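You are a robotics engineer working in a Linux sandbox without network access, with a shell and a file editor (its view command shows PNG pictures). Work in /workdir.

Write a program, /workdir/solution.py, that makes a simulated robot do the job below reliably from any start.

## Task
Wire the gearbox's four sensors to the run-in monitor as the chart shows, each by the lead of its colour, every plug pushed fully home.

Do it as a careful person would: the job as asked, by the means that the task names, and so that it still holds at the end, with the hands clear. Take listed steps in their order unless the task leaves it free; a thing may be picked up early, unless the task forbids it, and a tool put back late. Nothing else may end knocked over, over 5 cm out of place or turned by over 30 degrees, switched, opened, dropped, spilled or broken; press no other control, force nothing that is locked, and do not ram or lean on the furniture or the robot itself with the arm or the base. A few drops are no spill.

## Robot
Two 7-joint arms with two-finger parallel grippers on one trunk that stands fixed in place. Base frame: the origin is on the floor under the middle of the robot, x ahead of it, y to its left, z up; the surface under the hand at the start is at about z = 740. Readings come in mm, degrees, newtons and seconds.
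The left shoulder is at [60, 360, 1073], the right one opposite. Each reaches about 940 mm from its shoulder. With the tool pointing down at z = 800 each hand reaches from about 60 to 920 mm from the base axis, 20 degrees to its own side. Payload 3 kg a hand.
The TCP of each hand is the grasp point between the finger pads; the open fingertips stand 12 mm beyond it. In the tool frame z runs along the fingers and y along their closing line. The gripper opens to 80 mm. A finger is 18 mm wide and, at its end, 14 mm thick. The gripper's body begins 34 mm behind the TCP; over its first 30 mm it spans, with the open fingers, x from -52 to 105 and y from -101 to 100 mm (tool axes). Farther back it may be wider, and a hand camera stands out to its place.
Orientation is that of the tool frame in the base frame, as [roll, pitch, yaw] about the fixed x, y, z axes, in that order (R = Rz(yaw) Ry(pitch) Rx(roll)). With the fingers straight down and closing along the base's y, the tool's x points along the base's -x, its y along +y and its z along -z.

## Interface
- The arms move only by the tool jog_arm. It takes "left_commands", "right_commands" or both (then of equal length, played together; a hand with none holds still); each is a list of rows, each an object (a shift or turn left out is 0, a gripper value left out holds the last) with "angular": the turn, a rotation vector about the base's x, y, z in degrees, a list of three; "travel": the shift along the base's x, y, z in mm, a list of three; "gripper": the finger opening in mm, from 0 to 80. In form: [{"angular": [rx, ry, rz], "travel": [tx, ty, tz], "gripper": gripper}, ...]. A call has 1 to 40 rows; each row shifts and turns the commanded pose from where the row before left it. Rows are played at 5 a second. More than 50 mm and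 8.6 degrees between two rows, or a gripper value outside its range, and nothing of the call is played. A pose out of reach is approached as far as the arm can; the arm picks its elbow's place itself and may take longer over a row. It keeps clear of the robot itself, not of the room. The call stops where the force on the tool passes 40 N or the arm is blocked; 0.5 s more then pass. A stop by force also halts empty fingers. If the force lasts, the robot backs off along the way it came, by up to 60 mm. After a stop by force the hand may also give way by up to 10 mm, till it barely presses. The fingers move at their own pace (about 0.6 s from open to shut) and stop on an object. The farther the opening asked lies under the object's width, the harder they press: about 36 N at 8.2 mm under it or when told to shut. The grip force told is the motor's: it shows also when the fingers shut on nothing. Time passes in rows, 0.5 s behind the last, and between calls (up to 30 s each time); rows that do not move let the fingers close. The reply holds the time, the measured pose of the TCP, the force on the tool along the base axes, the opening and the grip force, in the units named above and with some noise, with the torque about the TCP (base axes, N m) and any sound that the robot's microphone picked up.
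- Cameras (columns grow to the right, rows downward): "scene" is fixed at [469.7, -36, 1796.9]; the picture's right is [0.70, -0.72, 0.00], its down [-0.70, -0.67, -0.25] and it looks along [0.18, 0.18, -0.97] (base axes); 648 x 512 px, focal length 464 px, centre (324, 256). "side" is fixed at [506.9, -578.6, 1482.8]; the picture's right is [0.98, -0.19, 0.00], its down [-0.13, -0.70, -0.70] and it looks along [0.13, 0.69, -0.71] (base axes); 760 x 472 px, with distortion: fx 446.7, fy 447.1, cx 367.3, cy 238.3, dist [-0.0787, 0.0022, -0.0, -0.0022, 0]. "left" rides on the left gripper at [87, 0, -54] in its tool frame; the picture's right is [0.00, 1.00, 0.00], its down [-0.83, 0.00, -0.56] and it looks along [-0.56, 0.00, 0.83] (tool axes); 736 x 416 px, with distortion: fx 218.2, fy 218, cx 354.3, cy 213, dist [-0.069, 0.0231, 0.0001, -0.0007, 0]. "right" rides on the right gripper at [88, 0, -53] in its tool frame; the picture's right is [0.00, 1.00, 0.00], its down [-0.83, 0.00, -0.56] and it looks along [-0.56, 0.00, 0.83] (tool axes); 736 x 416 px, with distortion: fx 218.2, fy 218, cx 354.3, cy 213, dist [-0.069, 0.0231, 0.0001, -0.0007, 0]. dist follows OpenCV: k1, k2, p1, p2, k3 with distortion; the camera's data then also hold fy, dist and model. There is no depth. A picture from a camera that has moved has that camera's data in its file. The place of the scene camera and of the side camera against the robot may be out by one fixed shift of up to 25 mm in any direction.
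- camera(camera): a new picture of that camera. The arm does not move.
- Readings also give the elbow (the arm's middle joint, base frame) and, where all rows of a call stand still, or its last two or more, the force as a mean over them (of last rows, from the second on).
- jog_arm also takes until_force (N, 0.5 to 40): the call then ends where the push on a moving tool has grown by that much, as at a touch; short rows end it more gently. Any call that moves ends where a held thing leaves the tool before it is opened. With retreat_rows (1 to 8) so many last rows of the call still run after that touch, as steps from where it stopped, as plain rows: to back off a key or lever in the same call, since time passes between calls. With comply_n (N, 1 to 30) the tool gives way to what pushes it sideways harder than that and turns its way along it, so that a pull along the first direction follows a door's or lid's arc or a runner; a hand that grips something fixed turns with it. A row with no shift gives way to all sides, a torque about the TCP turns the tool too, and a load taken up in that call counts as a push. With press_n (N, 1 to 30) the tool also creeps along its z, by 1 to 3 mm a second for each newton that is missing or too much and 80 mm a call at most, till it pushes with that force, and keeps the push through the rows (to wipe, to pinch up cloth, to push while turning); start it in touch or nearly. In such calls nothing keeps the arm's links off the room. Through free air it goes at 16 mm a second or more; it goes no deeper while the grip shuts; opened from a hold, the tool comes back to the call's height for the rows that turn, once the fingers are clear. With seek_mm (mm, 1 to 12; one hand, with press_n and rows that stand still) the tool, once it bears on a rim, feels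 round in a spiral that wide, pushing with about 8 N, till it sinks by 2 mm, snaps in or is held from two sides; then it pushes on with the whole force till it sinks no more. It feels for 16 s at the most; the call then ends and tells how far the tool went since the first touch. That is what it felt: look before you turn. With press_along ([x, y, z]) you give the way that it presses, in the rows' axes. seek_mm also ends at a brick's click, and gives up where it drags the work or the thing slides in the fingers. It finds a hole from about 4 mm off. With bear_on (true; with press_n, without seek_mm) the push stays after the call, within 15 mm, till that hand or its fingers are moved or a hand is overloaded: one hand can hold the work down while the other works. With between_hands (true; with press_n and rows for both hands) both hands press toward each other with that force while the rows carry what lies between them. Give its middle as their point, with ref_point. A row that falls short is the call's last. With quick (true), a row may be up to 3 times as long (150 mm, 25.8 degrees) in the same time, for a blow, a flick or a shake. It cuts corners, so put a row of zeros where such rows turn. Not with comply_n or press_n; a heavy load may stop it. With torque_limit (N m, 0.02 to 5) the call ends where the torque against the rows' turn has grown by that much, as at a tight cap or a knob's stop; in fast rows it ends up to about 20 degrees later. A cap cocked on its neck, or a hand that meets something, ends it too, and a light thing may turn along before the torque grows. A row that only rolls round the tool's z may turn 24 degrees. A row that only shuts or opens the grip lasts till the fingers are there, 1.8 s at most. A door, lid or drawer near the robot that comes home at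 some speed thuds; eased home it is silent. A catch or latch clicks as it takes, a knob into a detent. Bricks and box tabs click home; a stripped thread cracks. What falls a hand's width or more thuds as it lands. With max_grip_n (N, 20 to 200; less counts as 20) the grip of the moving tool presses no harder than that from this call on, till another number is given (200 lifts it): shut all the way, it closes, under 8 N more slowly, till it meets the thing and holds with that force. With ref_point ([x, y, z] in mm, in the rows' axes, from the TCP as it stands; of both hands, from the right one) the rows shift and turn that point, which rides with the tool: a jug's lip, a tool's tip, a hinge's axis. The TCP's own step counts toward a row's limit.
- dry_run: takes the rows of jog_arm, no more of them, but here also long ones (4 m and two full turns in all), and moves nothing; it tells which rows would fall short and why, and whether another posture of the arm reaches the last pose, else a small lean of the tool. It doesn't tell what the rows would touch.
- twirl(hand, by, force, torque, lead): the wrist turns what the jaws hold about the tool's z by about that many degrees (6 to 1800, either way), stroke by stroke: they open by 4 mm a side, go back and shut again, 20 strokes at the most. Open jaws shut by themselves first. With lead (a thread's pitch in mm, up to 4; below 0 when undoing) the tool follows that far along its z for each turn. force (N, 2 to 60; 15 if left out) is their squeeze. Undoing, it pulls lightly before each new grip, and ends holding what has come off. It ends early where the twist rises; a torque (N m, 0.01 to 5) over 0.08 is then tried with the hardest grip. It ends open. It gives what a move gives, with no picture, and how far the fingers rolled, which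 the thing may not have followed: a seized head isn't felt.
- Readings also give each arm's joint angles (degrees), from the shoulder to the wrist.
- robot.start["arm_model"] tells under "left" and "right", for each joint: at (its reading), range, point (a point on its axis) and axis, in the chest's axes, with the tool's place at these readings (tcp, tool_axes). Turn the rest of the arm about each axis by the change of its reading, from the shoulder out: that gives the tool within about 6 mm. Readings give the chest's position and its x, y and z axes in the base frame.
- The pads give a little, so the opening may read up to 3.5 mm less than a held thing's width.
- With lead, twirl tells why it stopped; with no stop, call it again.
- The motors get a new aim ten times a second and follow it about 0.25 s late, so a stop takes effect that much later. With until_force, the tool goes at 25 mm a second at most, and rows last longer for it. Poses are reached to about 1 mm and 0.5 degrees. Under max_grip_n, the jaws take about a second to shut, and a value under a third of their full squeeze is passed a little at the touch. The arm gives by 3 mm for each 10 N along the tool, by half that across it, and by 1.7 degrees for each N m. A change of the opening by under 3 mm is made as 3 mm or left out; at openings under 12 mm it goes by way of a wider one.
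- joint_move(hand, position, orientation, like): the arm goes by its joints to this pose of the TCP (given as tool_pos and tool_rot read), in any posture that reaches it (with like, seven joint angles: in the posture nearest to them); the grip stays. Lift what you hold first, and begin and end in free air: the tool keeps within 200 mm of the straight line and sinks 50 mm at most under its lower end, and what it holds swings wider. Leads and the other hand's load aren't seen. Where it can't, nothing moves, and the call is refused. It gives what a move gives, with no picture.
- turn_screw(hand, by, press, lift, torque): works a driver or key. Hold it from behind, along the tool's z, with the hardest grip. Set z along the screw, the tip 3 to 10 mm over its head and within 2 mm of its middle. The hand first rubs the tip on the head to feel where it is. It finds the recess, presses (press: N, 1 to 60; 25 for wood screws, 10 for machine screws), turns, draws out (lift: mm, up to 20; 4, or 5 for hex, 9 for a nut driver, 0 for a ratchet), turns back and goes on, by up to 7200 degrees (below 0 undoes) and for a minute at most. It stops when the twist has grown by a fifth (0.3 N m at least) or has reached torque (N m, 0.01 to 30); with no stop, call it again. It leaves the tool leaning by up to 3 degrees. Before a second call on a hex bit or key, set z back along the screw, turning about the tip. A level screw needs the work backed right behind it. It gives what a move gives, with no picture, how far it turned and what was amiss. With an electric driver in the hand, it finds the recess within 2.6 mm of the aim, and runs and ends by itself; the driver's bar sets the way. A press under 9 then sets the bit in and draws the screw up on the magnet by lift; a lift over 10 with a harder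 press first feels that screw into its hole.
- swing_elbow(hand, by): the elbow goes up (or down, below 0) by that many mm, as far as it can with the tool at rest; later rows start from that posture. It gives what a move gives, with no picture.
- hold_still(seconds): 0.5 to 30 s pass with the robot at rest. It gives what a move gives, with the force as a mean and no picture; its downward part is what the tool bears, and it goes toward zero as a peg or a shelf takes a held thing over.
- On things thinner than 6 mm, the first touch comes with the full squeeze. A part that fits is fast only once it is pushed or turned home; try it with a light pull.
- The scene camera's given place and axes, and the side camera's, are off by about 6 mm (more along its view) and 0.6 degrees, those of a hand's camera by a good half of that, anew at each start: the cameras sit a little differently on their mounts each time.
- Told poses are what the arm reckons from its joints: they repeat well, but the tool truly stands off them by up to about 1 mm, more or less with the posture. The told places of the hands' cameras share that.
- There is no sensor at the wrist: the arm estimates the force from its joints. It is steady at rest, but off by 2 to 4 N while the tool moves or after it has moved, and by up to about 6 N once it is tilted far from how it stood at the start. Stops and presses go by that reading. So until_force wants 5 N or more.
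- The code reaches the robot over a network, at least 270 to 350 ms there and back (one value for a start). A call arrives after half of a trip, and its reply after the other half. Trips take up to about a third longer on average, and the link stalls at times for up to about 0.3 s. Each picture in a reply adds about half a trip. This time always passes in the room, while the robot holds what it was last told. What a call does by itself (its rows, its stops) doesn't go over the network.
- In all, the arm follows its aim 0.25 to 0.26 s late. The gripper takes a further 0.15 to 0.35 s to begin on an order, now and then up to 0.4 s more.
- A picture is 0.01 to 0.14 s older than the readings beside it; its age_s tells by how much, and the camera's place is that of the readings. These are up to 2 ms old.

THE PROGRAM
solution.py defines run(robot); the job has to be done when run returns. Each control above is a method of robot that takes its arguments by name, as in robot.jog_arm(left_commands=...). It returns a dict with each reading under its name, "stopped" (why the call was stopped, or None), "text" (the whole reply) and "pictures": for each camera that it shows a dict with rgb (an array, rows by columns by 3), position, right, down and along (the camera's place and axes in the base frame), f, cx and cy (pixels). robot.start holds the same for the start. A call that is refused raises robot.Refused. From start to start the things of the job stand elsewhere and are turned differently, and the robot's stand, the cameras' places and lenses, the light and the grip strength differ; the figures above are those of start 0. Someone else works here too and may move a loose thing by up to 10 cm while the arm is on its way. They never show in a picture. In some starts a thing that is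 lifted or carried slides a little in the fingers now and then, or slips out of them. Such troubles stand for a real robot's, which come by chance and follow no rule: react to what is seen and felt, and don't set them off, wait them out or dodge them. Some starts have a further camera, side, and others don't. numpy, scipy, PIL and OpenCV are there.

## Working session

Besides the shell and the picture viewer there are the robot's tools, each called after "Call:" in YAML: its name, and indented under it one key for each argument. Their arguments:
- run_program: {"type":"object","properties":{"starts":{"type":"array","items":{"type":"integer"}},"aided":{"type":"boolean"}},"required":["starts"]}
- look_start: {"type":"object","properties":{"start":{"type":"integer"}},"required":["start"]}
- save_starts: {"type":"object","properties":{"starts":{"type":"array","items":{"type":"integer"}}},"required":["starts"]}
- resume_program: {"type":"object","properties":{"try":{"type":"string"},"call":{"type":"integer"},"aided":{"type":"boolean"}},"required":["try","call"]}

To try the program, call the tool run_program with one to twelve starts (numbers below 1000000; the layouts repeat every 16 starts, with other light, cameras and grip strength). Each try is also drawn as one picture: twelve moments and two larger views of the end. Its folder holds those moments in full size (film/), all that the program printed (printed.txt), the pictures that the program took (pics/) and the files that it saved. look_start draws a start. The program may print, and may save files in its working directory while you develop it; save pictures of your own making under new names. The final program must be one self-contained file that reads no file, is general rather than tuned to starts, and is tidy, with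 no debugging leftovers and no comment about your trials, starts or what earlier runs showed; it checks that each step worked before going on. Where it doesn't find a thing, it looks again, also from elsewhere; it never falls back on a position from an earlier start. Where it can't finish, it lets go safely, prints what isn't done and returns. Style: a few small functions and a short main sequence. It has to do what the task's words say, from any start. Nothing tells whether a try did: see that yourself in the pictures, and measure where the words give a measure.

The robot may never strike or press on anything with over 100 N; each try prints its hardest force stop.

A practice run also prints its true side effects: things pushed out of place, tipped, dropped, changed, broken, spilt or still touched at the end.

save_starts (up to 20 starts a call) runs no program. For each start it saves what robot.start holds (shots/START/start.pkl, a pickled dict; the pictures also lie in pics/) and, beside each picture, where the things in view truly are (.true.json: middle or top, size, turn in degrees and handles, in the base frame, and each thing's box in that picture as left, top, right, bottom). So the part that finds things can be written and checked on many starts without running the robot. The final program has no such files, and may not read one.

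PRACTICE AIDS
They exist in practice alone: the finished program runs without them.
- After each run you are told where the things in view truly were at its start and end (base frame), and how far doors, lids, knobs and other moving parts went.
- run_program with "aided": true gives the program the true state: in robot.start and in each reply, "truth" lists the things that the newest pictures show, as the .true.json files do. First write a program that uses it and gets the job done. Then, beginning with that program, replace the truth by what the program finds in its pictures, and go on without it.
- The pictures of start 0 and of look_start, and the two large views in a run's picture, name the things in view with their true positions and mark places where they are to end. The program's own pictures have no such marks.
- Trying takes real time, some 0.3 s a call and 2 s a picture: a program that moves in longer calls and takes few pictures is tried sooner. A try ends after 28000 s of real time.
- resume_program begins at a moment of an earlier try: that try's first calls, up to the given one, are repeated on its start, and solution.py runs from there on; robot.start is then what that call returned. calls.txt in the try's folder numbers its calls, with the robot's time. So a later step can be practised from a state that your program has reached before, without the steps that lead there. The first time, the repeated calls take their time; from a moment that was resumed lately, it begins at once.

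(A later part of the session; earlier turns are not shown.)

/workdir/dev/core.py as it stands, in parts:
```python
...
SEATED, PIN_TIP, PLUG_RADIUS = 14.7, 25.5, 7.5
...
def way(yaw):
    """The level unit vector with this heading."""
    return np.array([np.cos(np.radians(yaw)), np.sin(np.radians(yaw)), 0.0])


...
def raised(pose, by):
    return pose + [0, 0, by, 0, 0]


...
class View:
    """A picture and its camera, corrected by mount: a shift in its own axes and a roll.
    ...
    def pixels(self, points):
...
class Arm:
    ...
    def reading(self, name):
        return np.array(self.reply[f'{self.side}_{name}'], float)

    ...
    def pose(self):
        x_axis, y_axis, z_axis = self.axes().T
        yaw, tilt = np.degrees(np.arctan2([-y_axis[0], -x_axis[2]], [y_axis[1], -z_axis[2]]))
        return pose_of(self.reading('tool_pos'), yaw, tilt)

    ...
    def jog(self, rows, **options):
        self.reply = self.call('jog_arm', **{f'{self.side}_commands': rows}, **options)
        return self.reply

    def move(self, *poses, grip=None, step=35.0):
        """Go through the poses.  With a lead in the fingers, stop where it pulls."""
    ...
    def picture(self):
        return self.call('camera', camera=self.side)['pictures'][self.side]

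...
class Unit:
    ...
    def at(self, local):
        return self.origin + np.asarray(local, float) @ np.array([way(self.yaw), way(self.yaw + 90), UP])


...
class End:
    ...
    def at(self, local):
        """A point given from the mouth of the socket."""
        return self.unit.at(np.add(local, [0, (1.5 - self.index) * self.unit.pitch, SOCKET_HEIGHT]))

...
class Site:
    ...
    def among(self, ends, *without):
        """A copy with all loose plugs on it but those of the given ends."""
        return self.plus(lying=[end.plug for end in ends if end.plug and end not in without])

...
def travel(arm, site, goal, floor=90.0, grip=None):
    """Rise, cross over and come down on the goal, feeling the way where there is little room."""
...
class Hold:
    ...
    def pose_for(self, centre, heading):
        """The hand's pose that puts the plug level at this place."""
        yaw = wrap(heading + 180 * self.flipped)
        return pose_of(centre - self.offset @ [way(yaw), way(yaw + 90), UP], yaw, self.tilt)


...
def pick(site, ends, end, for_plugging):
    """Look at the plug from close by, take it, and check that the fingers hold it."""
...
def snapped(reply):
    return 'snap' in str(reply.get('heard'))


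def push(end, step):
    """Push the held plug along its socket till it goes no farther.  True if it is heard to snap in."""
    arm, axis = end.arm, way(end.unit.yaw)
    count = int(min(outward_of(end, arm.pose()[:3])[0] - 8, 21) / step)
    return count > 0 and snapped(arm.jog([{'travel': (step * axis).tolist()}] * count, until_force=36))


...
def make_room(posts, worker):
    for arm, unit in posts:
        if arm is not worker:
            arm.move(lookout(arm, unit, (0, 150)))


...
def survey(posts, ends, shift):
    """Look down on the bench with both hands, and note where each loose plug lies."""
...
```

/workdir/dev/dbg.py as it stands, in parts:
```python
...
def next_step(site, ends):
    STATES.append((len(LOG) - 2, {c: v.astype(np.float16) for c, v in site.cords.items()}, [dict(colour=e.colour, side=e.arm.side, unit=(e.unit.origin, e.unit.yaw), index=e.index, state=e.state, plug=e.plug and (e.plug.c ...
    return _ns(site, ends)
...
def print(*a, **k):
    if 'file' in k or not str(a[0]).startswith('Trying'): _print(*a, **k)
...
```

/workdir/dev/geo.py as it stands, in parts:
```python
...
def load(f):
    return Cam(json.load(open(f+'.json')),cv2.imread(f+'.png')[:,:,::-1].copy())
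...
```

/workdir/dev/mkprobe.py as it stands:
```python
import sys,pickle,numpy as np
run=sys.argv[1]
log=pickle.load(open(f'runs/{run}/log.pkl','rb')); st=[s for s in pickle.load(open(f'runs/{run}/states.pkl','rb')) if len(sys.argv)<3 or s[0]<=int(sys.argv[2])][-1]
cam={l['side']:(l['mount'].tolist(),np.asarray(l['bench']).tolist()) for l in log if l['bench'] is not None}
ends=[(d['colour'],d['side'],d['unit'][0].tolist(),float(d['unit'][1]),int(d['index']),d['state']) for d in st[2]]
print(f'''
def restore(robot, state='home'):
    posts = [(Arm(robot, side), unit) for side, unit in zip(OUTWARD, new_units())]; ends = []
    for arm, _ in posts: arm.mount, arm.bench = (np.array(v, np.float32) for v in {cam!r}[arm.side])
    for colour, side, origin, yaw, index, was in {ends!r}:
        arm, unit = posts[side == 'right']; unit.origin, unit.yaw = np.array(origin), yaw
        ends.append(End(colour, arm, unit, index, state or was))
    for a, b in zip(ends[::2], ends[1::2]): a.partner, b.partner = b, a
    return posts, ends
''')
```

```bash
cd /workdir; python - <<'E'
import pickle,cv2,numpy as np,sys
sys.path.insert(0,'dev')
from core import *
log=pickle.load(open('runs/036_start93/log.pkl','rb')); print([(l['n'],l['tag'],l['side'][0]) for l in log])
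ims=[]
for n in (2,3,6,5,7,9):
    l=log[n]; im=np.asarray(l['pic']['rgb'])
    if 'target' in l:
        c=View(l['pic'],l['mount']).pixels(l['target'][:3]).astype(int); r=55
    else: c=(354,290) if n>2 else (354,190); r=110
    crop=cv2.getRectSubPix(im,(2*r,2*r),(float(c[0]),float(c[1]))); crop=cv2.resize(crop,(480,480),interpolation=cv2.INTER_CUBIC); cv2.putText(crop,l['tag'],(5,20),0,.6,(255,255,0),1); ims.append(crop)
cv2.imwrite('v/a.png',np.vstack([np.hstack(ims[:3]),np.hstack(ims[3:])])[...,::-1])
E
```

```text
[(0, 'survey', 'l'), (1, 'survey', 'r'), (2, 'pick', 'r'), (3, 'held', 'r'), (4, 'before', 'r'), (5, 'side', 'l'), (6, 'ready', 'r'), (7, 'side ready', 'l'), (8, 'ready', 'r'), (9, 'after seek', 'l')]
```

View /workdir/v/a.png

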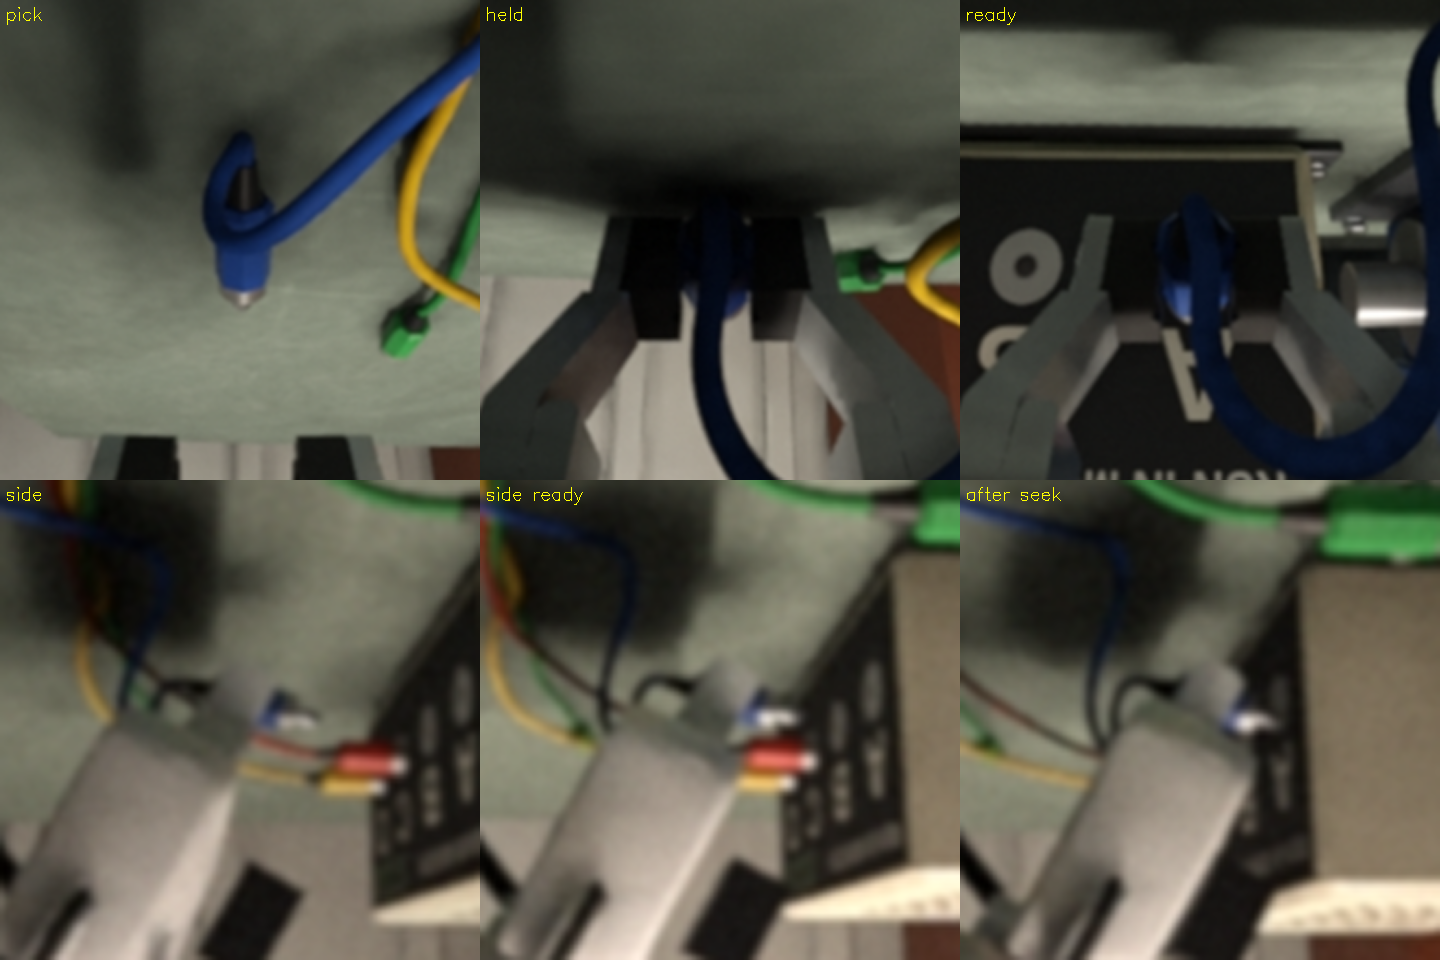

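```bash
cd /workdir; cat > dev/probe_pitch.py <<'E'
def truth_of(end, tag):
    end.arm.picture()
    ts = [t for t in TRUTH[0] if 'plug' in t['name'] and end.colour in t['name']]
    t = min(ts, key=lambda t: np.linalg.norm(t['centre'] - end.arm.pose()[:3])) if ts else None
    print(tag, end.arm.pose(), end.arm.reading('width'), end.arm.reading('wrist_force'), t and (t['centre'], t.get('tilt')))
def _run(robot):
    posts, ends = restore(robot, None)
    site = survey(posts, ends, (0, 0))
    end, _ = next_step(site, ends); arm = end.arm
    make_room(posts, arm)
    hold = pick(site, ends, end, True)
    axis = way(end.unit.yaw)
    ready = hold.pose_for(end.at([-PIN_TIP - 20, 0, 0.5]), end.unit.yaw)
    travel(arm, site.among(ends, end), ready - [*(25 * axis), 0, 0])
    for rise in (0, -6, 6, -11):
        arm.move(raised(ready, rise)); arm.move(raised(ready, rise)); truth_of(end, f'ready {rise}')
        r = arm.jog([{}] * 5, press_n=12, seek_mm=3, press_along=axis.tolist()); truth_of(end, f"  seek {bool(r['stopped'])} {r.get('heard')}")
        if r['stopped']:
            off = ready[:3] - arm.pose()[:3]; off -= (off @ axis) * axis
            r = arm.jog([{'travel': (off / 8).tolist()}] * 8 + [{}] * 3, press_n=12, press_along=axis.tolist()); truth_of(end, f"  level {r['stopped']} {r.get('heard')}")
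            done = snapped(r) or push(end, 1.5); truth_of(end, f'  push {done}')
            if done: break
        arm.jog([{'travel': (-4 * axis).tolist()}] * 7)
E
cat dev/core.py dev/dbg.py > solution.py; python dev/mkprobe.py 035_start93 52 >> solution.py; cat dev/probe_pitch.py >> solution.py
```

```text
(no output)
```

Call:
resume_program:
  try: "035_start93"
  call: 419
  aided: true

```text
start 93: the program ran to its end; ended at 1311 s after 56 calls; force stops 2, the hardest at 45 N; side effects: mw blue lead b is still touched; picture: runs/037_start93/film.png
truly, at the start (base frame, mm): red lead middle [576.0, -119.0, 743.0]; red plug middle [550.0, 164.0, 747.0], turned 6.0 degrees; red plug middle [602.0, -403.0, 747.0], turned 6.0 degrees; blue lead middle [677.0, 98.0, 743.0]; blue plug middle [693.0, 383.0, 747.0], turned -6.0 degrees; blue plug middle [664.0, -186.0, 747.0], turned -2.0 degrees; yellow lead middle [634.0, -113.0, 743.0]; yellow plug middle [658.0, 161.0, 747.0], turned -21.0 degrees; yellow plug middle [649.0, -394.0, 747.0], turned 3.0 degrees; green lead middle [605.0, -28.0, 743.0]; green plug middle [605.0, 253.0, 747.0], turned -8.0 degrees; green plug middle [615.0, -311.0, 747.0], turned 1.0 degrees
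truly, at the end (base frame, mm): red lead middle [572.0, 19.0, 760.0]; red plug middle [669.0, 239.0, 786.0], turned -87.0 degrees; red plug middle [669.0, -186.0, 785.0], turned 93.0 degrees; blue lead middle [562.0, 66.0, 765.0]; blue plug middle [670.0, 180.0, 786.0], turned 89.0 degrees; blue plug middle [637.0, -81.0, 781.0], turned 95.0 degrees; yellow lead middle [569.0, -85.0, 757.0]; yellow plug middle [670.0, 120.0, 786.0], turned -89.0 degrees; yellow plug middle [670.0, -238.0, 786.0], turned 93.0 degrees; green lead middle [566.0, -50.0, 752.0]; green plug middle [670.0, 60.0, 786.0], turned -90.0 degrees; green plug middle [575.0, -314.0, 747.0], turned -170.0 degrees
ready 0 [629.1 -82.2 794.9  -0.4  30.2] 13.3 [-1.2 -1.   1.4] ([634.0, -82.0, 789.0], 106)
  seek False None [656.3 -83.6 792.   -0.4  30. ] 12.9 [-12.1  -4.2   3.1] ([661.0, -84.0, 786.0], 108)
ready -6 [629.3 -82.6 789.7  -0.2  30. ] 12.9 [-1.5 -0.1  2.7] ([634.0, -83.0, 784.0], 108)
  seek True None [658.9 -82.6 784.9   0.6  30.5] 12.9 [-2.3 -1.1  1.1] ([664.0, -83.0, 779.0], 107)
  level None None [658.9 -82.8 786.8   0.7  29.2] 12.9 [-14.3  -1.1 -10.4] ([664.0, -83.0, 780.0], 104)
  push False [659.7 -82.7 786.9   0.7  28.9] 12.9 [-7.  -1.3  4.3] ([664.0, -82.0, 781.0], 104)
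ready 6 [629.2 -83.  801.2  -0.2  29.9] 12.9 [-1.5 -1.2  0.2] ([634.0, -83.0, 795.0], 104)
  seek False None [656.2 -83.6 798.8  -0.6  29.8] 12.9 [-9.4 -1.2  2.2] ([661.0, -84.0, 792.0], 104)
ready -11 [629.7 -82.2 784.2  -0.1  30.3] 12.9 [-0.6 -0.7  1.5] ([634.0, -82.0, 778.0], 105)
  seek True None [659.  -81.5 786.8  -1.4  28.1] 12.9 [-3.   0.3  0.3] ([664.0, -82.0, 780.0], 104)
  level None None [659.  -81.7 787.5  -1.2  26.8] 12.9 [-12.6   2.  -11.9] ([663.0, -82.0, 781.0], 103)
  push False [659.5 -81.7 787.6  -1.3  26.9] 12.9 [-3.9  0.2  1.1] ([664.0, -82.0, 781.0], 103)
bm
```

```bash
cd /workdir && cat dev/build.sh && sh dev/build.sh final && wc -l solution.py && cat dev/p3.py
```

```text
cd /workdir; cat dev/p1.py dev/pc.py dev/p2.py dev/p3.py > dev/core.py; if [ "$1" = final ]; then cp dev/core.py solution.py; else cat dev/core.py dev/dbg.py > solution.py; fi
1214 solution.py


# ---------------------------------------------------------------- planning

@functools.cache
def grasp_kinds():
    """Ways to take a lying plug, as poses in its own frame, with their openings and costs.

    Jaws that close askew turn the plug into line.  Only a low grasp from behind on the
    rear of the body will do for plugging in; the others serve to move it to a better place.
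    """
    kinds = []
    for skew, flip, (tilt, lift), back in itertools.product(
            range(-70, 71, 10), (0, 180), ((30, 0), (20, 0), (10, 0), (0, 0), (0, 4)), (3, 11, 22, ON_CORD)):
        direct = back == 11 and not flip and tilt > 0
        if (back == 11 and not direct) or (back > 11 and (lift or abs(skew) > (60 if back == ON_CORD else 30))):
            continue
        slant, lean = np.radians([abs(skew), tilt])
        opening = min(OPEN, 2 * (12 + 9 * np.sin(slant)) / np.cos(slant))
        height = 12 * np.cos(lean) + 9 * np.sin(lean) + 0.8 + lift
        cost = abs(skew) / 12 + abs(tilt - 20) / 20 + flip / 60 + (0 if direct else MOVE_COST + back / 4)
        behind = back - 2 * (direct and abs(skew) > 10)
        kinds.append((pose_of([-behind, 0, height - PLUG_RADIUS], skew + flip, tilt), opening, cost, direct, lift))
    poses, openings, costs, direct, lifts = map(np.array, zip(*kinds))
    hands = np.concatenate([placed([pose], opening) for pose, opening in zip(poses, openings)])
    ahead = np.where(poses[:, 0] > BODY[0][0], PIN_TIP - 3 - poses[:, 0], 0) * np.where(poses[:, 3] > 90, -1, 1)
    pins = np.array([pose[:3] * [1, 1, 0] + length * way(pose[3]) for pose, length in zip(poses, ahead)])
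    hands = np.concatenate([hands, pins[:, None]], 1)
    swept = np.array([pose[:3] + grid(np.linspace(-9, 9, 4), np.linspace(-1, 1, 31) * (opening / 2 + 14))
                      @ [way(pose[3]), way(pose[3] + 90)] for pose, opening in zip(poses, openings)])
    return SimpleNamespace(poses=poses, openings=openings, costs=costs, direct=direct, hands=hands, swept=swept,
                           on_cord=poses[:, 0] == -ON_CORD, snag=(openings + 28) * np.where(lifts > 0, 0.8, 3.0))


def from_plug(plug, points):
    return plug.centre + points @ [way(plug.heading), way(plug.heading + 90), UP]


def grasp_pose(plug, kind):
    local = grasp_kinds().poses[kind]
    return pose_of(from_plug(plug, local[:3]), wrap(plug.heading + local[3]), local[4])


def plugs_in(end):
    """Which kinds of grasp let the hand push the plug home in this end's socket."""
    kinds = grasp_kinds()
    return kinds.direct & np.isin(kinds.poses[:, 4], end.unit.tilts)


def room_costs(site, plug, *colours):
    """The cost of each kind of grasp: infinite without room, high where cords of other colours are caught."""
    kinds = grasp_kinds()
    cords = site.other_cords(*colours)[site.cells(from_plug(plug, kinds.swept))].mean(1)
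    return np.where(site.clearance(from_plug(plug, kinds.hands)) >= 0, kinds.costs + cords * kinds.snag, np.inf)


def grasp_costs(site, end, plug=None, gone=None):
    costs = room_costs(site, plug or end.plug, end.colour, gone)
    return costs + end.failures + MOVE_COST * (grasp_kinds().direct & ~plugs_in(end))


def outward_of(end, point):
    """How far a point is before this end's unit, and how far beyond its socket toward the arm's side."""
    offset = point - end.at([0, 0, 0])
    return -offset @ way(end.unit.yaw), offset @ way(end.unit.yaw + 90) * OUTWARD[end.arm.side]


def cover(end, point):
    """How much this end's cord, once it is plugged in, is apt to get in the way of a plug at the point."""
    before, beyond = outward_of(end, point)
    loop = max(35, outward_of(end, end.plug.centre)[1] / 3) if end.plug else 35
    return np.interp(beyond, [-220, -60, -30, loop, loop + 20], [0, 5, 14, 14, 0]) * np.interp(before, [240, 340], [1, 0])


def effort(site, ends, end, after=None):
    """The cost of the best grasp on an end, as things lie or after another end is plugged in."""
    site = site.among(ends, end, after).plus(seated=[after] if after else [])
    gone = after.colour if after and after.unit is end.unit else None
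    return min(grasp_costs(site, end, gone=gone).min(), 2 * HOPELESS)


def harm(site, ends, first, other):
    """How much worse it gets for a lying plug if another is plugged in before it."""
    if first is other:
        return 0.0
    place = other.plug.centre
    exposed = np.interp(outward_of(other, place)[0], [30, 110], [2, 0]) + np.interp(
        abs(place[1] - site.middle[1]), [150, 350], [0.6, 0])
    drag = max(np.linalg.norm(place - first.at([-80, 0, -40])) - LEAD_REACH, 0) / 5 if other is first.partner else 0
    return effort(site, ends, other, first) - effort(site, ends, other) + cover(first, place) + drag + exposed


def rescue(site, ends, efforts):
    """The step that frees a plug which is hidden or cannot be taken as it lies; None if there is none."""
    stuck = [end for end in ends if end.state == 'loose' and efforts.get(end, HOPELESS) >= HOPELESS]
    free = sorted((end for end in efforts if end not in stuck and len(end.laid_at) < 3), key=efforts.get)
    for end, neighbour in itertools.product(stuck, free):
        if end.plug and effort(site, [other for other in ends if other is not neighbour], end) < HOPELESS:
            return neighbour, 'move'
    end = min(stuck, key=lambda end: end.drags, default=None)
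    return (end, 'drag') if end and end.drags < 5 else None


def next_step(site, ends):
    """Which end to take next, and whether to 'plug' it in, 'move' it aside, or 'drag' it out by its cord.

    Stuck plugs are freed first.  The order of plugging is the one that does the waiting plugs
    least harm; one that would still suffer more than it costs to move it is moved first.
    """
    efforts = {end: effort(site, ends, end) for end in ends if end.plug}
    if step := rescue(site, ends, efforts):
        return step
    lying, now = list(efforts), np.array(list(efforts.values()))
    if not (now < HOPELESS).any():
        raise Trouble('no loose plug is seen where a hand can take it')
    harms = np.array([[harm(site, ends, first, other) for other in lying] for first in lying])
    turns = np.array(list(itertools.permutations(range(len(lying)))))
    suffered = ((turns[:, :, None] < turns[:, None, :]) * harms).sum(1)
    moving = np.where(now < HOPELESS, [MOVE_COST * 3 ** len(end.laid_at) for end in lying], np.inf)
    opening = now[turns.argmin(1)]
    best = (np.minimum(suffered, moving).sum(1) + opening / 20 + 1000 * (opening >= HOPELESS)).argmin()
    excess = suffered[best] - moving
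    return (lying[excess.argmax()], 'move') if excess.max() > 0 else (lying[turns[best].argmin()], 'plug')


def route(site, start, goal, opening, floor):
    """Poses from over start to over goal that clear the map, rising to floor mm over the bench."""
    length = np.linalg.norm((goal - start)[:2])
    shares = np.linspace(0, 1, int(max(length / 30, np.abs(goal - start)[3:].max() / 7)) + 2)
    poses = start + np.outer(shares, goal - start)
    needed = poses[:, 2] - site.plus(margin=12).clearance(placed(poses, opening))
    lowest = np.maximum(poses[:, 2], site.level + np.minimum(floor, 40 + shares * length))
    poses[:, 2] = ndimage.maximum_filter1d(np.maximum(needed, lowest), 3)
    return poses


def travel(arm, site, goal, floor=90.0, grip=None):
    """Rise, cross over and come down on the goal, feeling the way where there is little room."""
    opening = max(arm.reading('width'), grip or 0)
    poses = route(site, arm.pose(), goal, opening, floor)
    if poses[0, 2] > arm.pose()[2] + 2:
        arm.move(poses[0], step=20)
    arm.move(*poses[1:], grip=grip)
    if site.plus(margin=8).clearance(placed([goal], opening))[0] > 0:
        arm.move(goal, step=20)
    elif arm.feel(goal, step=5) > 4:
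        raise Trouble(f'the {arm.side} hand has met something on its way down')


def can_travel(arm, site, goal, opening, *then):
    """Whether the arm gets there with some turn of the wrist to spare."""
    poses = route(site, arm.pose(), goal, opening, 90.0)
    spare = [0, 0, 0, 8 * np.sign(goal[3]), 0]
    return arm.reaches(poses[0], *(pose + spare for pose in (poses[-1], goal, *then)))


def cheapest_grasp(arm, site, plug, costs):
    """The cheapest kind of grasp that the arm can reach; None if there is none."""
    refused = []
    for kind in np.argsort(costs)[:np.isfinite(costs).sum()]:
        pose = grasp_pose(plug, kind)
        if any(pose[3] * yaw > 0 and abs(pose[3]) >= abs(yaw) for yaw in refused):
            continue
        if can_travel(arm, site, raised(pose, HOVER), grasp_kinds().openings[kind], pose):
            return kind
        refused.append(pose[3])
    return None


# ---------------------------------------------------------------- handling plugs

@dataclass
class Hold:
    """A plug in the fingers: its middle from the TCP (ahead, left, up) with the hand at this tilt."""
    offset: np.ndarray
    tilt: float
    flipped: bool = False
    fit_to_plug: bool = True

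    def pose_for(self, centre, heading):
        """The hand's pose that puts the plug level at this place."""
        yaw = wrap(heading + 180 * self.flipped)
        return pose_of(centre - self.offset @ [way(yaw), way(yaw + 90), UP], yaw, self.tilt)


def close_on(arm, pose, opening):
    """Come down on a grasp from above and shut the fingers.  Returns by how much they stayed high."""
    arm.move(raised(pose, HOVER), grip=opening, step=15)
    short = arm.feel(raised(pose, 16), step=5)
    short = arm.feel(pose) if short < 3 else short + 16
    if short > 5:
        raise Trouble(f'the {arm.side} fingers do not get down to their grasp')
    if not EMPTY < arm.grip(0) < 20:
        arm.grip(opening)
        raise Trouble(f'the {arm.side} fingers have no proper hold')
    return short


def pick(site, ends, end, for_plugging):
    """Look at the plug from close by, take it, and check that the fingers hold it."""
    arm, kinds, site = end.arm, grasp_kinds(), site.among(ends, end)
    extra = 0 if for_plugging else MOVE_COST * plugs_in(end)
    kind = cheapest_grasp(arm, site, end.plug, grasp_costs(site, end) + extra)
    if kind is None:
        end.failures = end.failures + HOPELESS / 2
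        raise Trouble(f'the {end} is out of reach')
    difference = np.abs(kinds.poses - kinds.poses[kind])
    alike = (difference[:, 3] <= 10) & (difference[:, :3].max(1) < 4)
    end.failures = end.failures + 6.0 * alike + 9.0
    travel(arm, site.plus(lying=[end.plug]), raised(grasp_pose(end.plug, kind), HOVER), grip=kinds.openings[kind])
    plug = fit_lying(Sight(arm.look(), end.colour, ends), end.plug)
    costs = np.where(alike, grasp_costs(site, end, plug), np.inf) + MOVE_COST * (kinds.direct != kinds.direct[kind])
    cramped = np.isinf(costs.min())
    if plug.fit < 0.8 or np.linalg.norm(plug.centre - end.plug.centre) > (4.5 if cramped else 15):
        raise Trouble(f'the {end} is not lying as it was seen')
    if cramped:
        plug.heading = end.plug.heading
    elif np.isinf(costs[kind]):
        kind = costs.argmin()
    short = close_on(arm, grasp_pose(plug, kind), kinds.openings[kind])
    behind, _, _, turn, tilt = kinds.poses[kind]
    flipped = abs(turn) > 90
    offset = np.array([behind * (1 if flipped else -1), 0, plug.centre[2] - arm.pose()[2]])
    clean = abs(arm.reading('width') - HELD_WIDTH) < 1.3 and short < 2.5
    if outward_of(end, arm.pose()[:3])[0] < 55:
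        arm.move(raised(arm.pose(), 12) - [*(15 * way(end.unit.yaw)), 0, 0])
    return Hold(offset, tilt, flipped, bool(plugs_in(end)[kind] and clean))


def distance_to_line(point, start, stop):
    share = np.clip((point - start) @ (stop - start) / np.sum((stop - start) ** 2), 0, 1)
    return np.linalg.norm((start + share * (stop - start) - point)[:2])


def free_places(site, ends, end, hold):
    """Hand poses for laying a held plug where it can wait and then be taken cleanly, the best first."""
    unit, partner, side = end.unit, end.partner, OUTWARD[end.arm.side]
    site, others = site.among(ends, end), [other for other in ends if other is not end]
    later = site.plus(seated=others)
    room = ndimage.distance_transform_edt((site.other_cords(end.colour) < 0.4) & (site.heights == 0)) * site.CELL
    socket = partner.at([-80, 0, -40])
    anchor = partner.plug.centre if partner.plug else socket
    places = []
    for spot in unit.at(grid(np.arange(-260, -100, 10), side * np.arange(-60, 281, 20), [PLUG_RADIUS])):
        lead = spot - anchor
        heading = side * np.clip(abs(np.degrees(np.arctan2(lead[1], lead[0]))), 60, 90)
        pose = hold.pose_for(spot, heading)
        retake = pose_of(spot - 11 * way(heading) + 8.2 * UP, heading, 30)
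        too_far = max(np.linalg.norm(spot - socket) - LEAD_REACH, 0)
        if (too_far and partner.state != 'loose') or site.clearance(placed([raised(pose, 1)], 30))[0] < 0:
            continue
        crowding = np.clip(34 - room[site.cells(spot + np.outer([-20, -8, 5], way(heading)))], 0, None).mean()
        covered = sum(cover(other, spot) / (1 + (outward_of(end, other.at([0, 0, 0]))[1] > 0))
                      for other in others if other.state == 'loose')
        covering = sum(max(30 - distance_to_line(other.plug.centre, spot, anchor), 0)
                       for other in others if other.plug and other is not partner)
        drag = max(np.linalg.norm(lead) - LEAD_LENGTH, 0) / np.interp(outward_of(partner, anchor)[0], [40, 90], [2, 15])
        cramped = later.clearance(placed([retake], 24))[0] < 0
        tried = sum(np.linalg.norm(spot - place) < 45 for place in end.laid_at[:-1])
        places.append((crowding + covered + covering / 3 + drag + too_far / 10 + 30 * cramped + 15 * tried
                       + np.linalg.norm(spot - end.plug.centre) / 40, pose))
    return [pose for _, pose in sorted(places, key=lambda place: place[0])]


def lay_down(site, ends, end, hold):
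    arm, around = end.arm, site.among(ends, end)
    if arm.reading('width') < EMPTY:
        raise Trouble(f'the {end} has slipped from the fingers')
    for pose, turn in itertools.product(free_places(site, ends, end, hold)[:30:3], (0, 15, 30)):
        goal = pose - [0, 0, 0, turn * np.sign(pose[3]), 0]
        if around.clearance(placed([raised(goal, 1)], 30))[0] >= 0 and can_travel(arm, around, goal, RELEASE):
            travel(arm, around, raised(goal, 20), floor=60)
            arm.feel(raised(goal, 1))
            arm.grip(RELEASE)
            end.laid_at, end.failures = (*end.laid_at, goal[:3]), 0.0
            return
    raise Trouble(f'there is no free place for the {end}')


def cord_grasp(site, arms, chain, colour):
    """The arm, pose and opening that take a cord most cleanly near the start of its chain, and the length to there."""
    kinds = grasp_kinds()
    lengths = np.cumsum(np.linalg.norm(np.diff(chain, axis=0), axis=1))
    options = []
    for before, spot, after, length in zip(chain, chain[1:], chain[2:], lengths):
        heading = np.degrees(np.arctan2(*(before - after)[1::-1]))
        handle = Plug(np.array([*spot[:2], site.level + PLUG_RADIUS]) + ON_CORD * way(heading), heading)
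        costs = np.where(kinds.on_cord, room_costs(site, handle, colour), np.inf)
        options.append((costs.min() + length / 50, handle, costs, length))
    for _, handle, costs, length in sorted(options, key=lambda option: option[0])[:6]:
        arm = arms[int(handle.centre[1] < site.middle[1])]
        if (kind := cheapest_grasp(arm, site, handle, costs)) is not None:
            return arm, grasp_pose(handle, kind), kinds.openings[kind], length
    raise Trouble(f'the {colour} cord is nowhere free to be taken')


def drag_out(site, posts, ends, end):
    """Draw a plug that is hidden or out of the fingers' reach away from the units by its cord."""
    end.drags, partner, site = end.drags + 1, end.partner, site.among(ends)
    if end.plug:
        chain = trace_cord(site, end.colour, end.plug.centre)
    elif partner.plug or partner.state != 'loose':
        chain = trace_cord(site, end.colour, partner.plug.centre if partner.plug else partner.at([-50, 0, -40]))[::-1]
    else:
        raise Trouble(f'the {end.colour} lead is not seen')
    arm, pose, opening, length = cord_grasp(site, [arm for arm, _ in posts], chain, end.colour)
    make_room(posts, arm)
    travel(arm, site, raised(pose, HOVER), grip=opening)
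    close_on(arm, pose, opening)
    reach = length + 30 + 30 * end.drags
    back = np.clip(chain[0, 0] - site.middle[0] + 290, 0, 0.95 * reach)
    across = np.sqrt(reach ** 2 - back ** 2) * np.sign(pose[1] - chain[0, 1])
    goal = pose_of([chain[0, 0] - back, chain[0, 1] + across, pose[2] + 14], pose[3] / 2, pose[4])
    travel(arm, site, goal, floor=45)
    arm.grip(RELEASE)
    end.failures = 0.0


def snapped(reply):
    return 'snap' in str(reply.get('heard'))


def push(end, step):
    """Push the held plug along its socket till it goes no farther.  True if it is heard to snap in."""
    arm, axis = end.arm, way(end.unit.yaw)
    count = int(min(outward_of(end, arm.pose()[:3])[0] - 8, 21) / step)
    return count > 0 and snapped(arm.jog([{'travel': (step * axis).tolist()}] * count, until_force=36))


def leave(end, state):
    """Let go of a plug in its socket and draw back."""
    arm, axis = end.arm, way(end.unit.yaw)
    end.state, end.plug, end.failures = state, None, 0.0
    arm.grip(RELEASE)
    arm.move(raised(arm.pose(), 30) - [*(8 * axis), 0, 0], step=10)


def plug_in(site, ends, end, hold):
    """Carry the held plug to its socket, feel the pin in and push it home.  False if it stays in the fingers."""
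    arm, axis = end.arm, way(end.unit.yaw)
    ready = hold.pose_for(end.at([-PIN_TIP - 20, 0, 0.5]), end.unit.yaw)
    travel(arm, site.among(ends, end), ready - [*(25 * axis), 0, 0])
    for spiral in (3, 6):
        arm.move(ready)
        arm.move(ready)
        if abs(arm.reading('width') - HELD_WIDTH) > 1.5:
            return False
        search = arm.jog([{}] * 5, press_n=30, seek_mm=spiral, press_along=axis.tolist())
        if snapped(search) or push(end, 1.5) or push(end, 3.0):
            leave(end, 'in')
            return True
        arm.jog([{'travel': (-4 * axis).tolist()}] * 7)
    return False


def press_home(site, end):
    """Take hold of a plug in its socket and push it to its stop."""
    arm, hold = end.arm, Hold(np.array([11.0, 0.0, -8.2]), 30.0)
    pose = hold.pose_for(end.at([-SEATED - max(end.gap, 0), 0, 1]), end.unit.yaw)
    end.presses += 1
    travel(arm, site, raised(pose, HOVER), grip=RELEASE + 4)
    close_on(arm, pose, RELEASE + 4)
    arm.taken_at = None
    push(end, 1.5)
    leave(end, 'home')


# ---------------------------------------------------------------- the job

def lookout(arm, unit, shift=(0, 0)):
    return pose_of(unit.at([-126 + shift[0], (100 + shift[1]) * OUTWARD[arm.side], LOOKOUT]), unit.yaw, -12)


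def make_room(posts, worker):
    for arm, unit in posts:
        if arm is not worker:
            arm.move(lookout(arm, unit, (0, 150)))


def rest(arm, site, pose):
    """Bring the empty hand to a pose high over the bench, in an easy posture."""
    try:
        travel(arm, site, pose, grip=OPEN)
    except Trouble:
        arm.move(raised(arm.pose(), max(pose[2] - arm.pose()[2], 0)))
    with contextlib.suppress(Trouble):
        arm.unwind(pose)


def survey(posts, ends, shift):
    """Look down on the bench with both hands, and note where each loose plug lies."""
    site, views = Site(ends), []
    for arm, unit in posts:
        rest(arm, site, lookout(arm, unit, shift))
    for arm, unit in posts:
        views.append(View(arm.picture(), arm.mount))
        arm.bench = views[-1].bench
    for colour in COLOURS:
        loose = [end for end in ends if end.colour == colour and end.state == 'loose']
        plugs = sorted(find_plugs(site, views, ends, colour)[:len(loose)], key=lambda plug: -plug.centre[1])
        if len(plugs) == 1 and len(loose) == 2 and plugs[0].centre[1] < site.middle[1]:
            loose.reverse()
        for end in ends:
            if end.colour == colour:
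                end.plug = dict(zip(loose, plugs)).get(end)
    return site


def inspect(posts, ends, shift):
    """Look closely at each unit's sockets.  A plug is home if it was pressed and sits as deep as the others."""
    for arm, unit in posts:
        travel(arm, Site(ends), pose_of(unit.at([-45, shift[1] / 4, 165]), unit.yaw, 10), grip=OPEN)
        view = arm.look()
        gaps = {end: gap_of(view, end) for end in ends if end.unit is unit}
        deepest = min([1.5] + [gap for gap in gaps.values() if gap is not None])
        for end, gap in gaps.items():
            if gap is None:
                end.state, end.gap = 'loose', 0.0
            else:
                pressed, level = end.state == 'home' or end.presses > 2, gap - deepest < 1 + end.presses / 3
                end.state, end.gap, end.plug = 'home' if pressed and level else 'in', gap, None
        arm.move(lookout(arm, unit))


def rise_free(arm, site):
    """Lift the hand gently from among the cords.  One that hangs on a finger gets slack and is wound off."""
    for yaw in (110, -110, 110, -110):
        rise = site.level + LOOKOUT - arm.pose()[2]
        if rise < 10 or arm.feel(raised(arm.pose(), rise), step=20) < 10 or not arm.reply['stopped']:
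            return
        slack = raised(arm.pose(), -50)
        turned = pose_of(slack[:3], yaw, 0)
        slack[2] = turned[2] = route(site, slack, turned, OPEN, 0)[:, 2].max()
        arm.feel(slack, step=20)
        arm.feel(turned)


def let_go(arm, site):
    """Put back what the hand holds where it took it, open the fingers a little and rise clear."""
    with contextlib.suppress(Trouble):
        if arm.taken_at is not None and arm.reading('width') > EMPTY:
            travel(arm, site, raised(arm.taken_at, 6), floor=60)
    with contextlib.suppress(Trouble):
        if arm.taken_at is not None or arm.reading('width') < RELEASE - 2:
            arm.grip(min(max(RELEASE, arm.reading('width') + 6), OPEN))
        rise_free(arm, site)


def prepare(posts):
    """Measure the cameras' mounts and find the units."""
    for arm, _ in reversed(posts):
        retry(arm.calibrate, (380, 340, 420))
    for arm, unit in posts:
        retry(functools.partial(locate, arm, unit), ((430, 200), (480, 80), (380, 320), (530, 260)))
        arm.move(lookout(arm, unit))


def read_chart(posts, shift):
    """Compare the chart with the units' labels, both seen from this far aside.  Returns the ends to plug in."""
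    fronts = []
    for arm, unit in posts:
        arm.move(pose_of(unit.at([-80, shift / 2, 150]), unit.yaw, 34))
        fronts.append(arm.look())
        arm.move(lookout(arm, unit))
    reader, gearbox = posts[0]
    make_room(posts, reader)
    reader.move(pose_of(gearbox.at([-60, shift - 100, 305]), gearbox.yaw, 50))
    chart = reader.look()
    reader.move(lookout(reader, gearbox))
    columns = zip(*(chart_row(chart, gearbox, colour) for colour in COLOURS))
    ends = [[End(colour, arm, unit, index) for colour, index in zip(COLOURS, matching_sockets(front, unit, signs))]
            for (arm, unit), front, signs in zip(posts, fronts, columns)]
    for first, second in zip(*ends):
        first.partner, second.partner = second, first
    return [end for lead in zip(*ends) for end in lead]


def handle_lead(posts, ends, site):
    """Do the next thing that a loose plug needs.  This may draw the others out of their sockets a little."""
    end, action = next_step(site, ends)
    for other in ends:
        if other.state == 'home':
            other.state = 'in'
    if action == 'drag':
        return drag_out(site, posts, ends, end)
    make_room(posts, end.arm)
    hold = pick(site, ends, end, action == 'plug')
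    if not (action == 'plug' and hold.fit_to_plug and plug_in(site, ends, end, hold)):
        lay_down(site, ends, end, hold)


def press_all(posts, ends, site):
    for arm, _ in posts:
        make_room(posts, arm)
        for end in sorted(ends, key=lambda end: (end.presses, end.index)):
            if end.arm is arm and end.state == 'in':
                press_home(site, end)
        rise_free(arm, site)


def wire(posts, ends):
    """Work till all plugs are seen to be home.  After any trouble, look at everything afresh from elsewhere."""
    shifts = itertools.cycle(((0, 0), (-50, 90), (30, -60)))
    shift, doubt = next(shifts), False
    for _ in range(ROUNDS):
        try:
            if doubt or all(end.state == 'home' for end in ends):
                inspect(posts, ends, shift)
                if all(end.state == 'home' for end in ends):
                    return
            site = survey(posts, ends, shift)
            loose = [end for end in ends if end.state == 'loose']
            if not doubt and not all(end.plug for end in loose):
                raise Trouble('a loose plug is not seen')
            doubt = False
            (handle_lead if loose else press_all)(posts, ends, site)
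        except Trouble as trouble:
            print(f'Trying again: {trouble}')
            shift, doubt = next(shifts), True
        for arm, _ in posts:
            let_go(arm, Site(ends))
    with contextlib.suppress(Trouble):
        inspect(posts, ends, shift)


def run(robot):
    posts = [(Arm(robot, side), unit) for side, unit in zip(OUTWARD, new_units())]
    try:
        prepare(posts)
        ends = retry(functools.partial(read_chart, posts), (0, -40, 40))
    except Trouble as trouble:
        print(f'Not done: no lead is plugged in, because {trouble}.')
        return
    wire(posts, ends)
    missing = [str(end) for end in ends if end.state != 'home']
    print(f"Not done, as these are not surely home: {'; '.join(missing)}." if missing else 'All eight plugs are home.')
```

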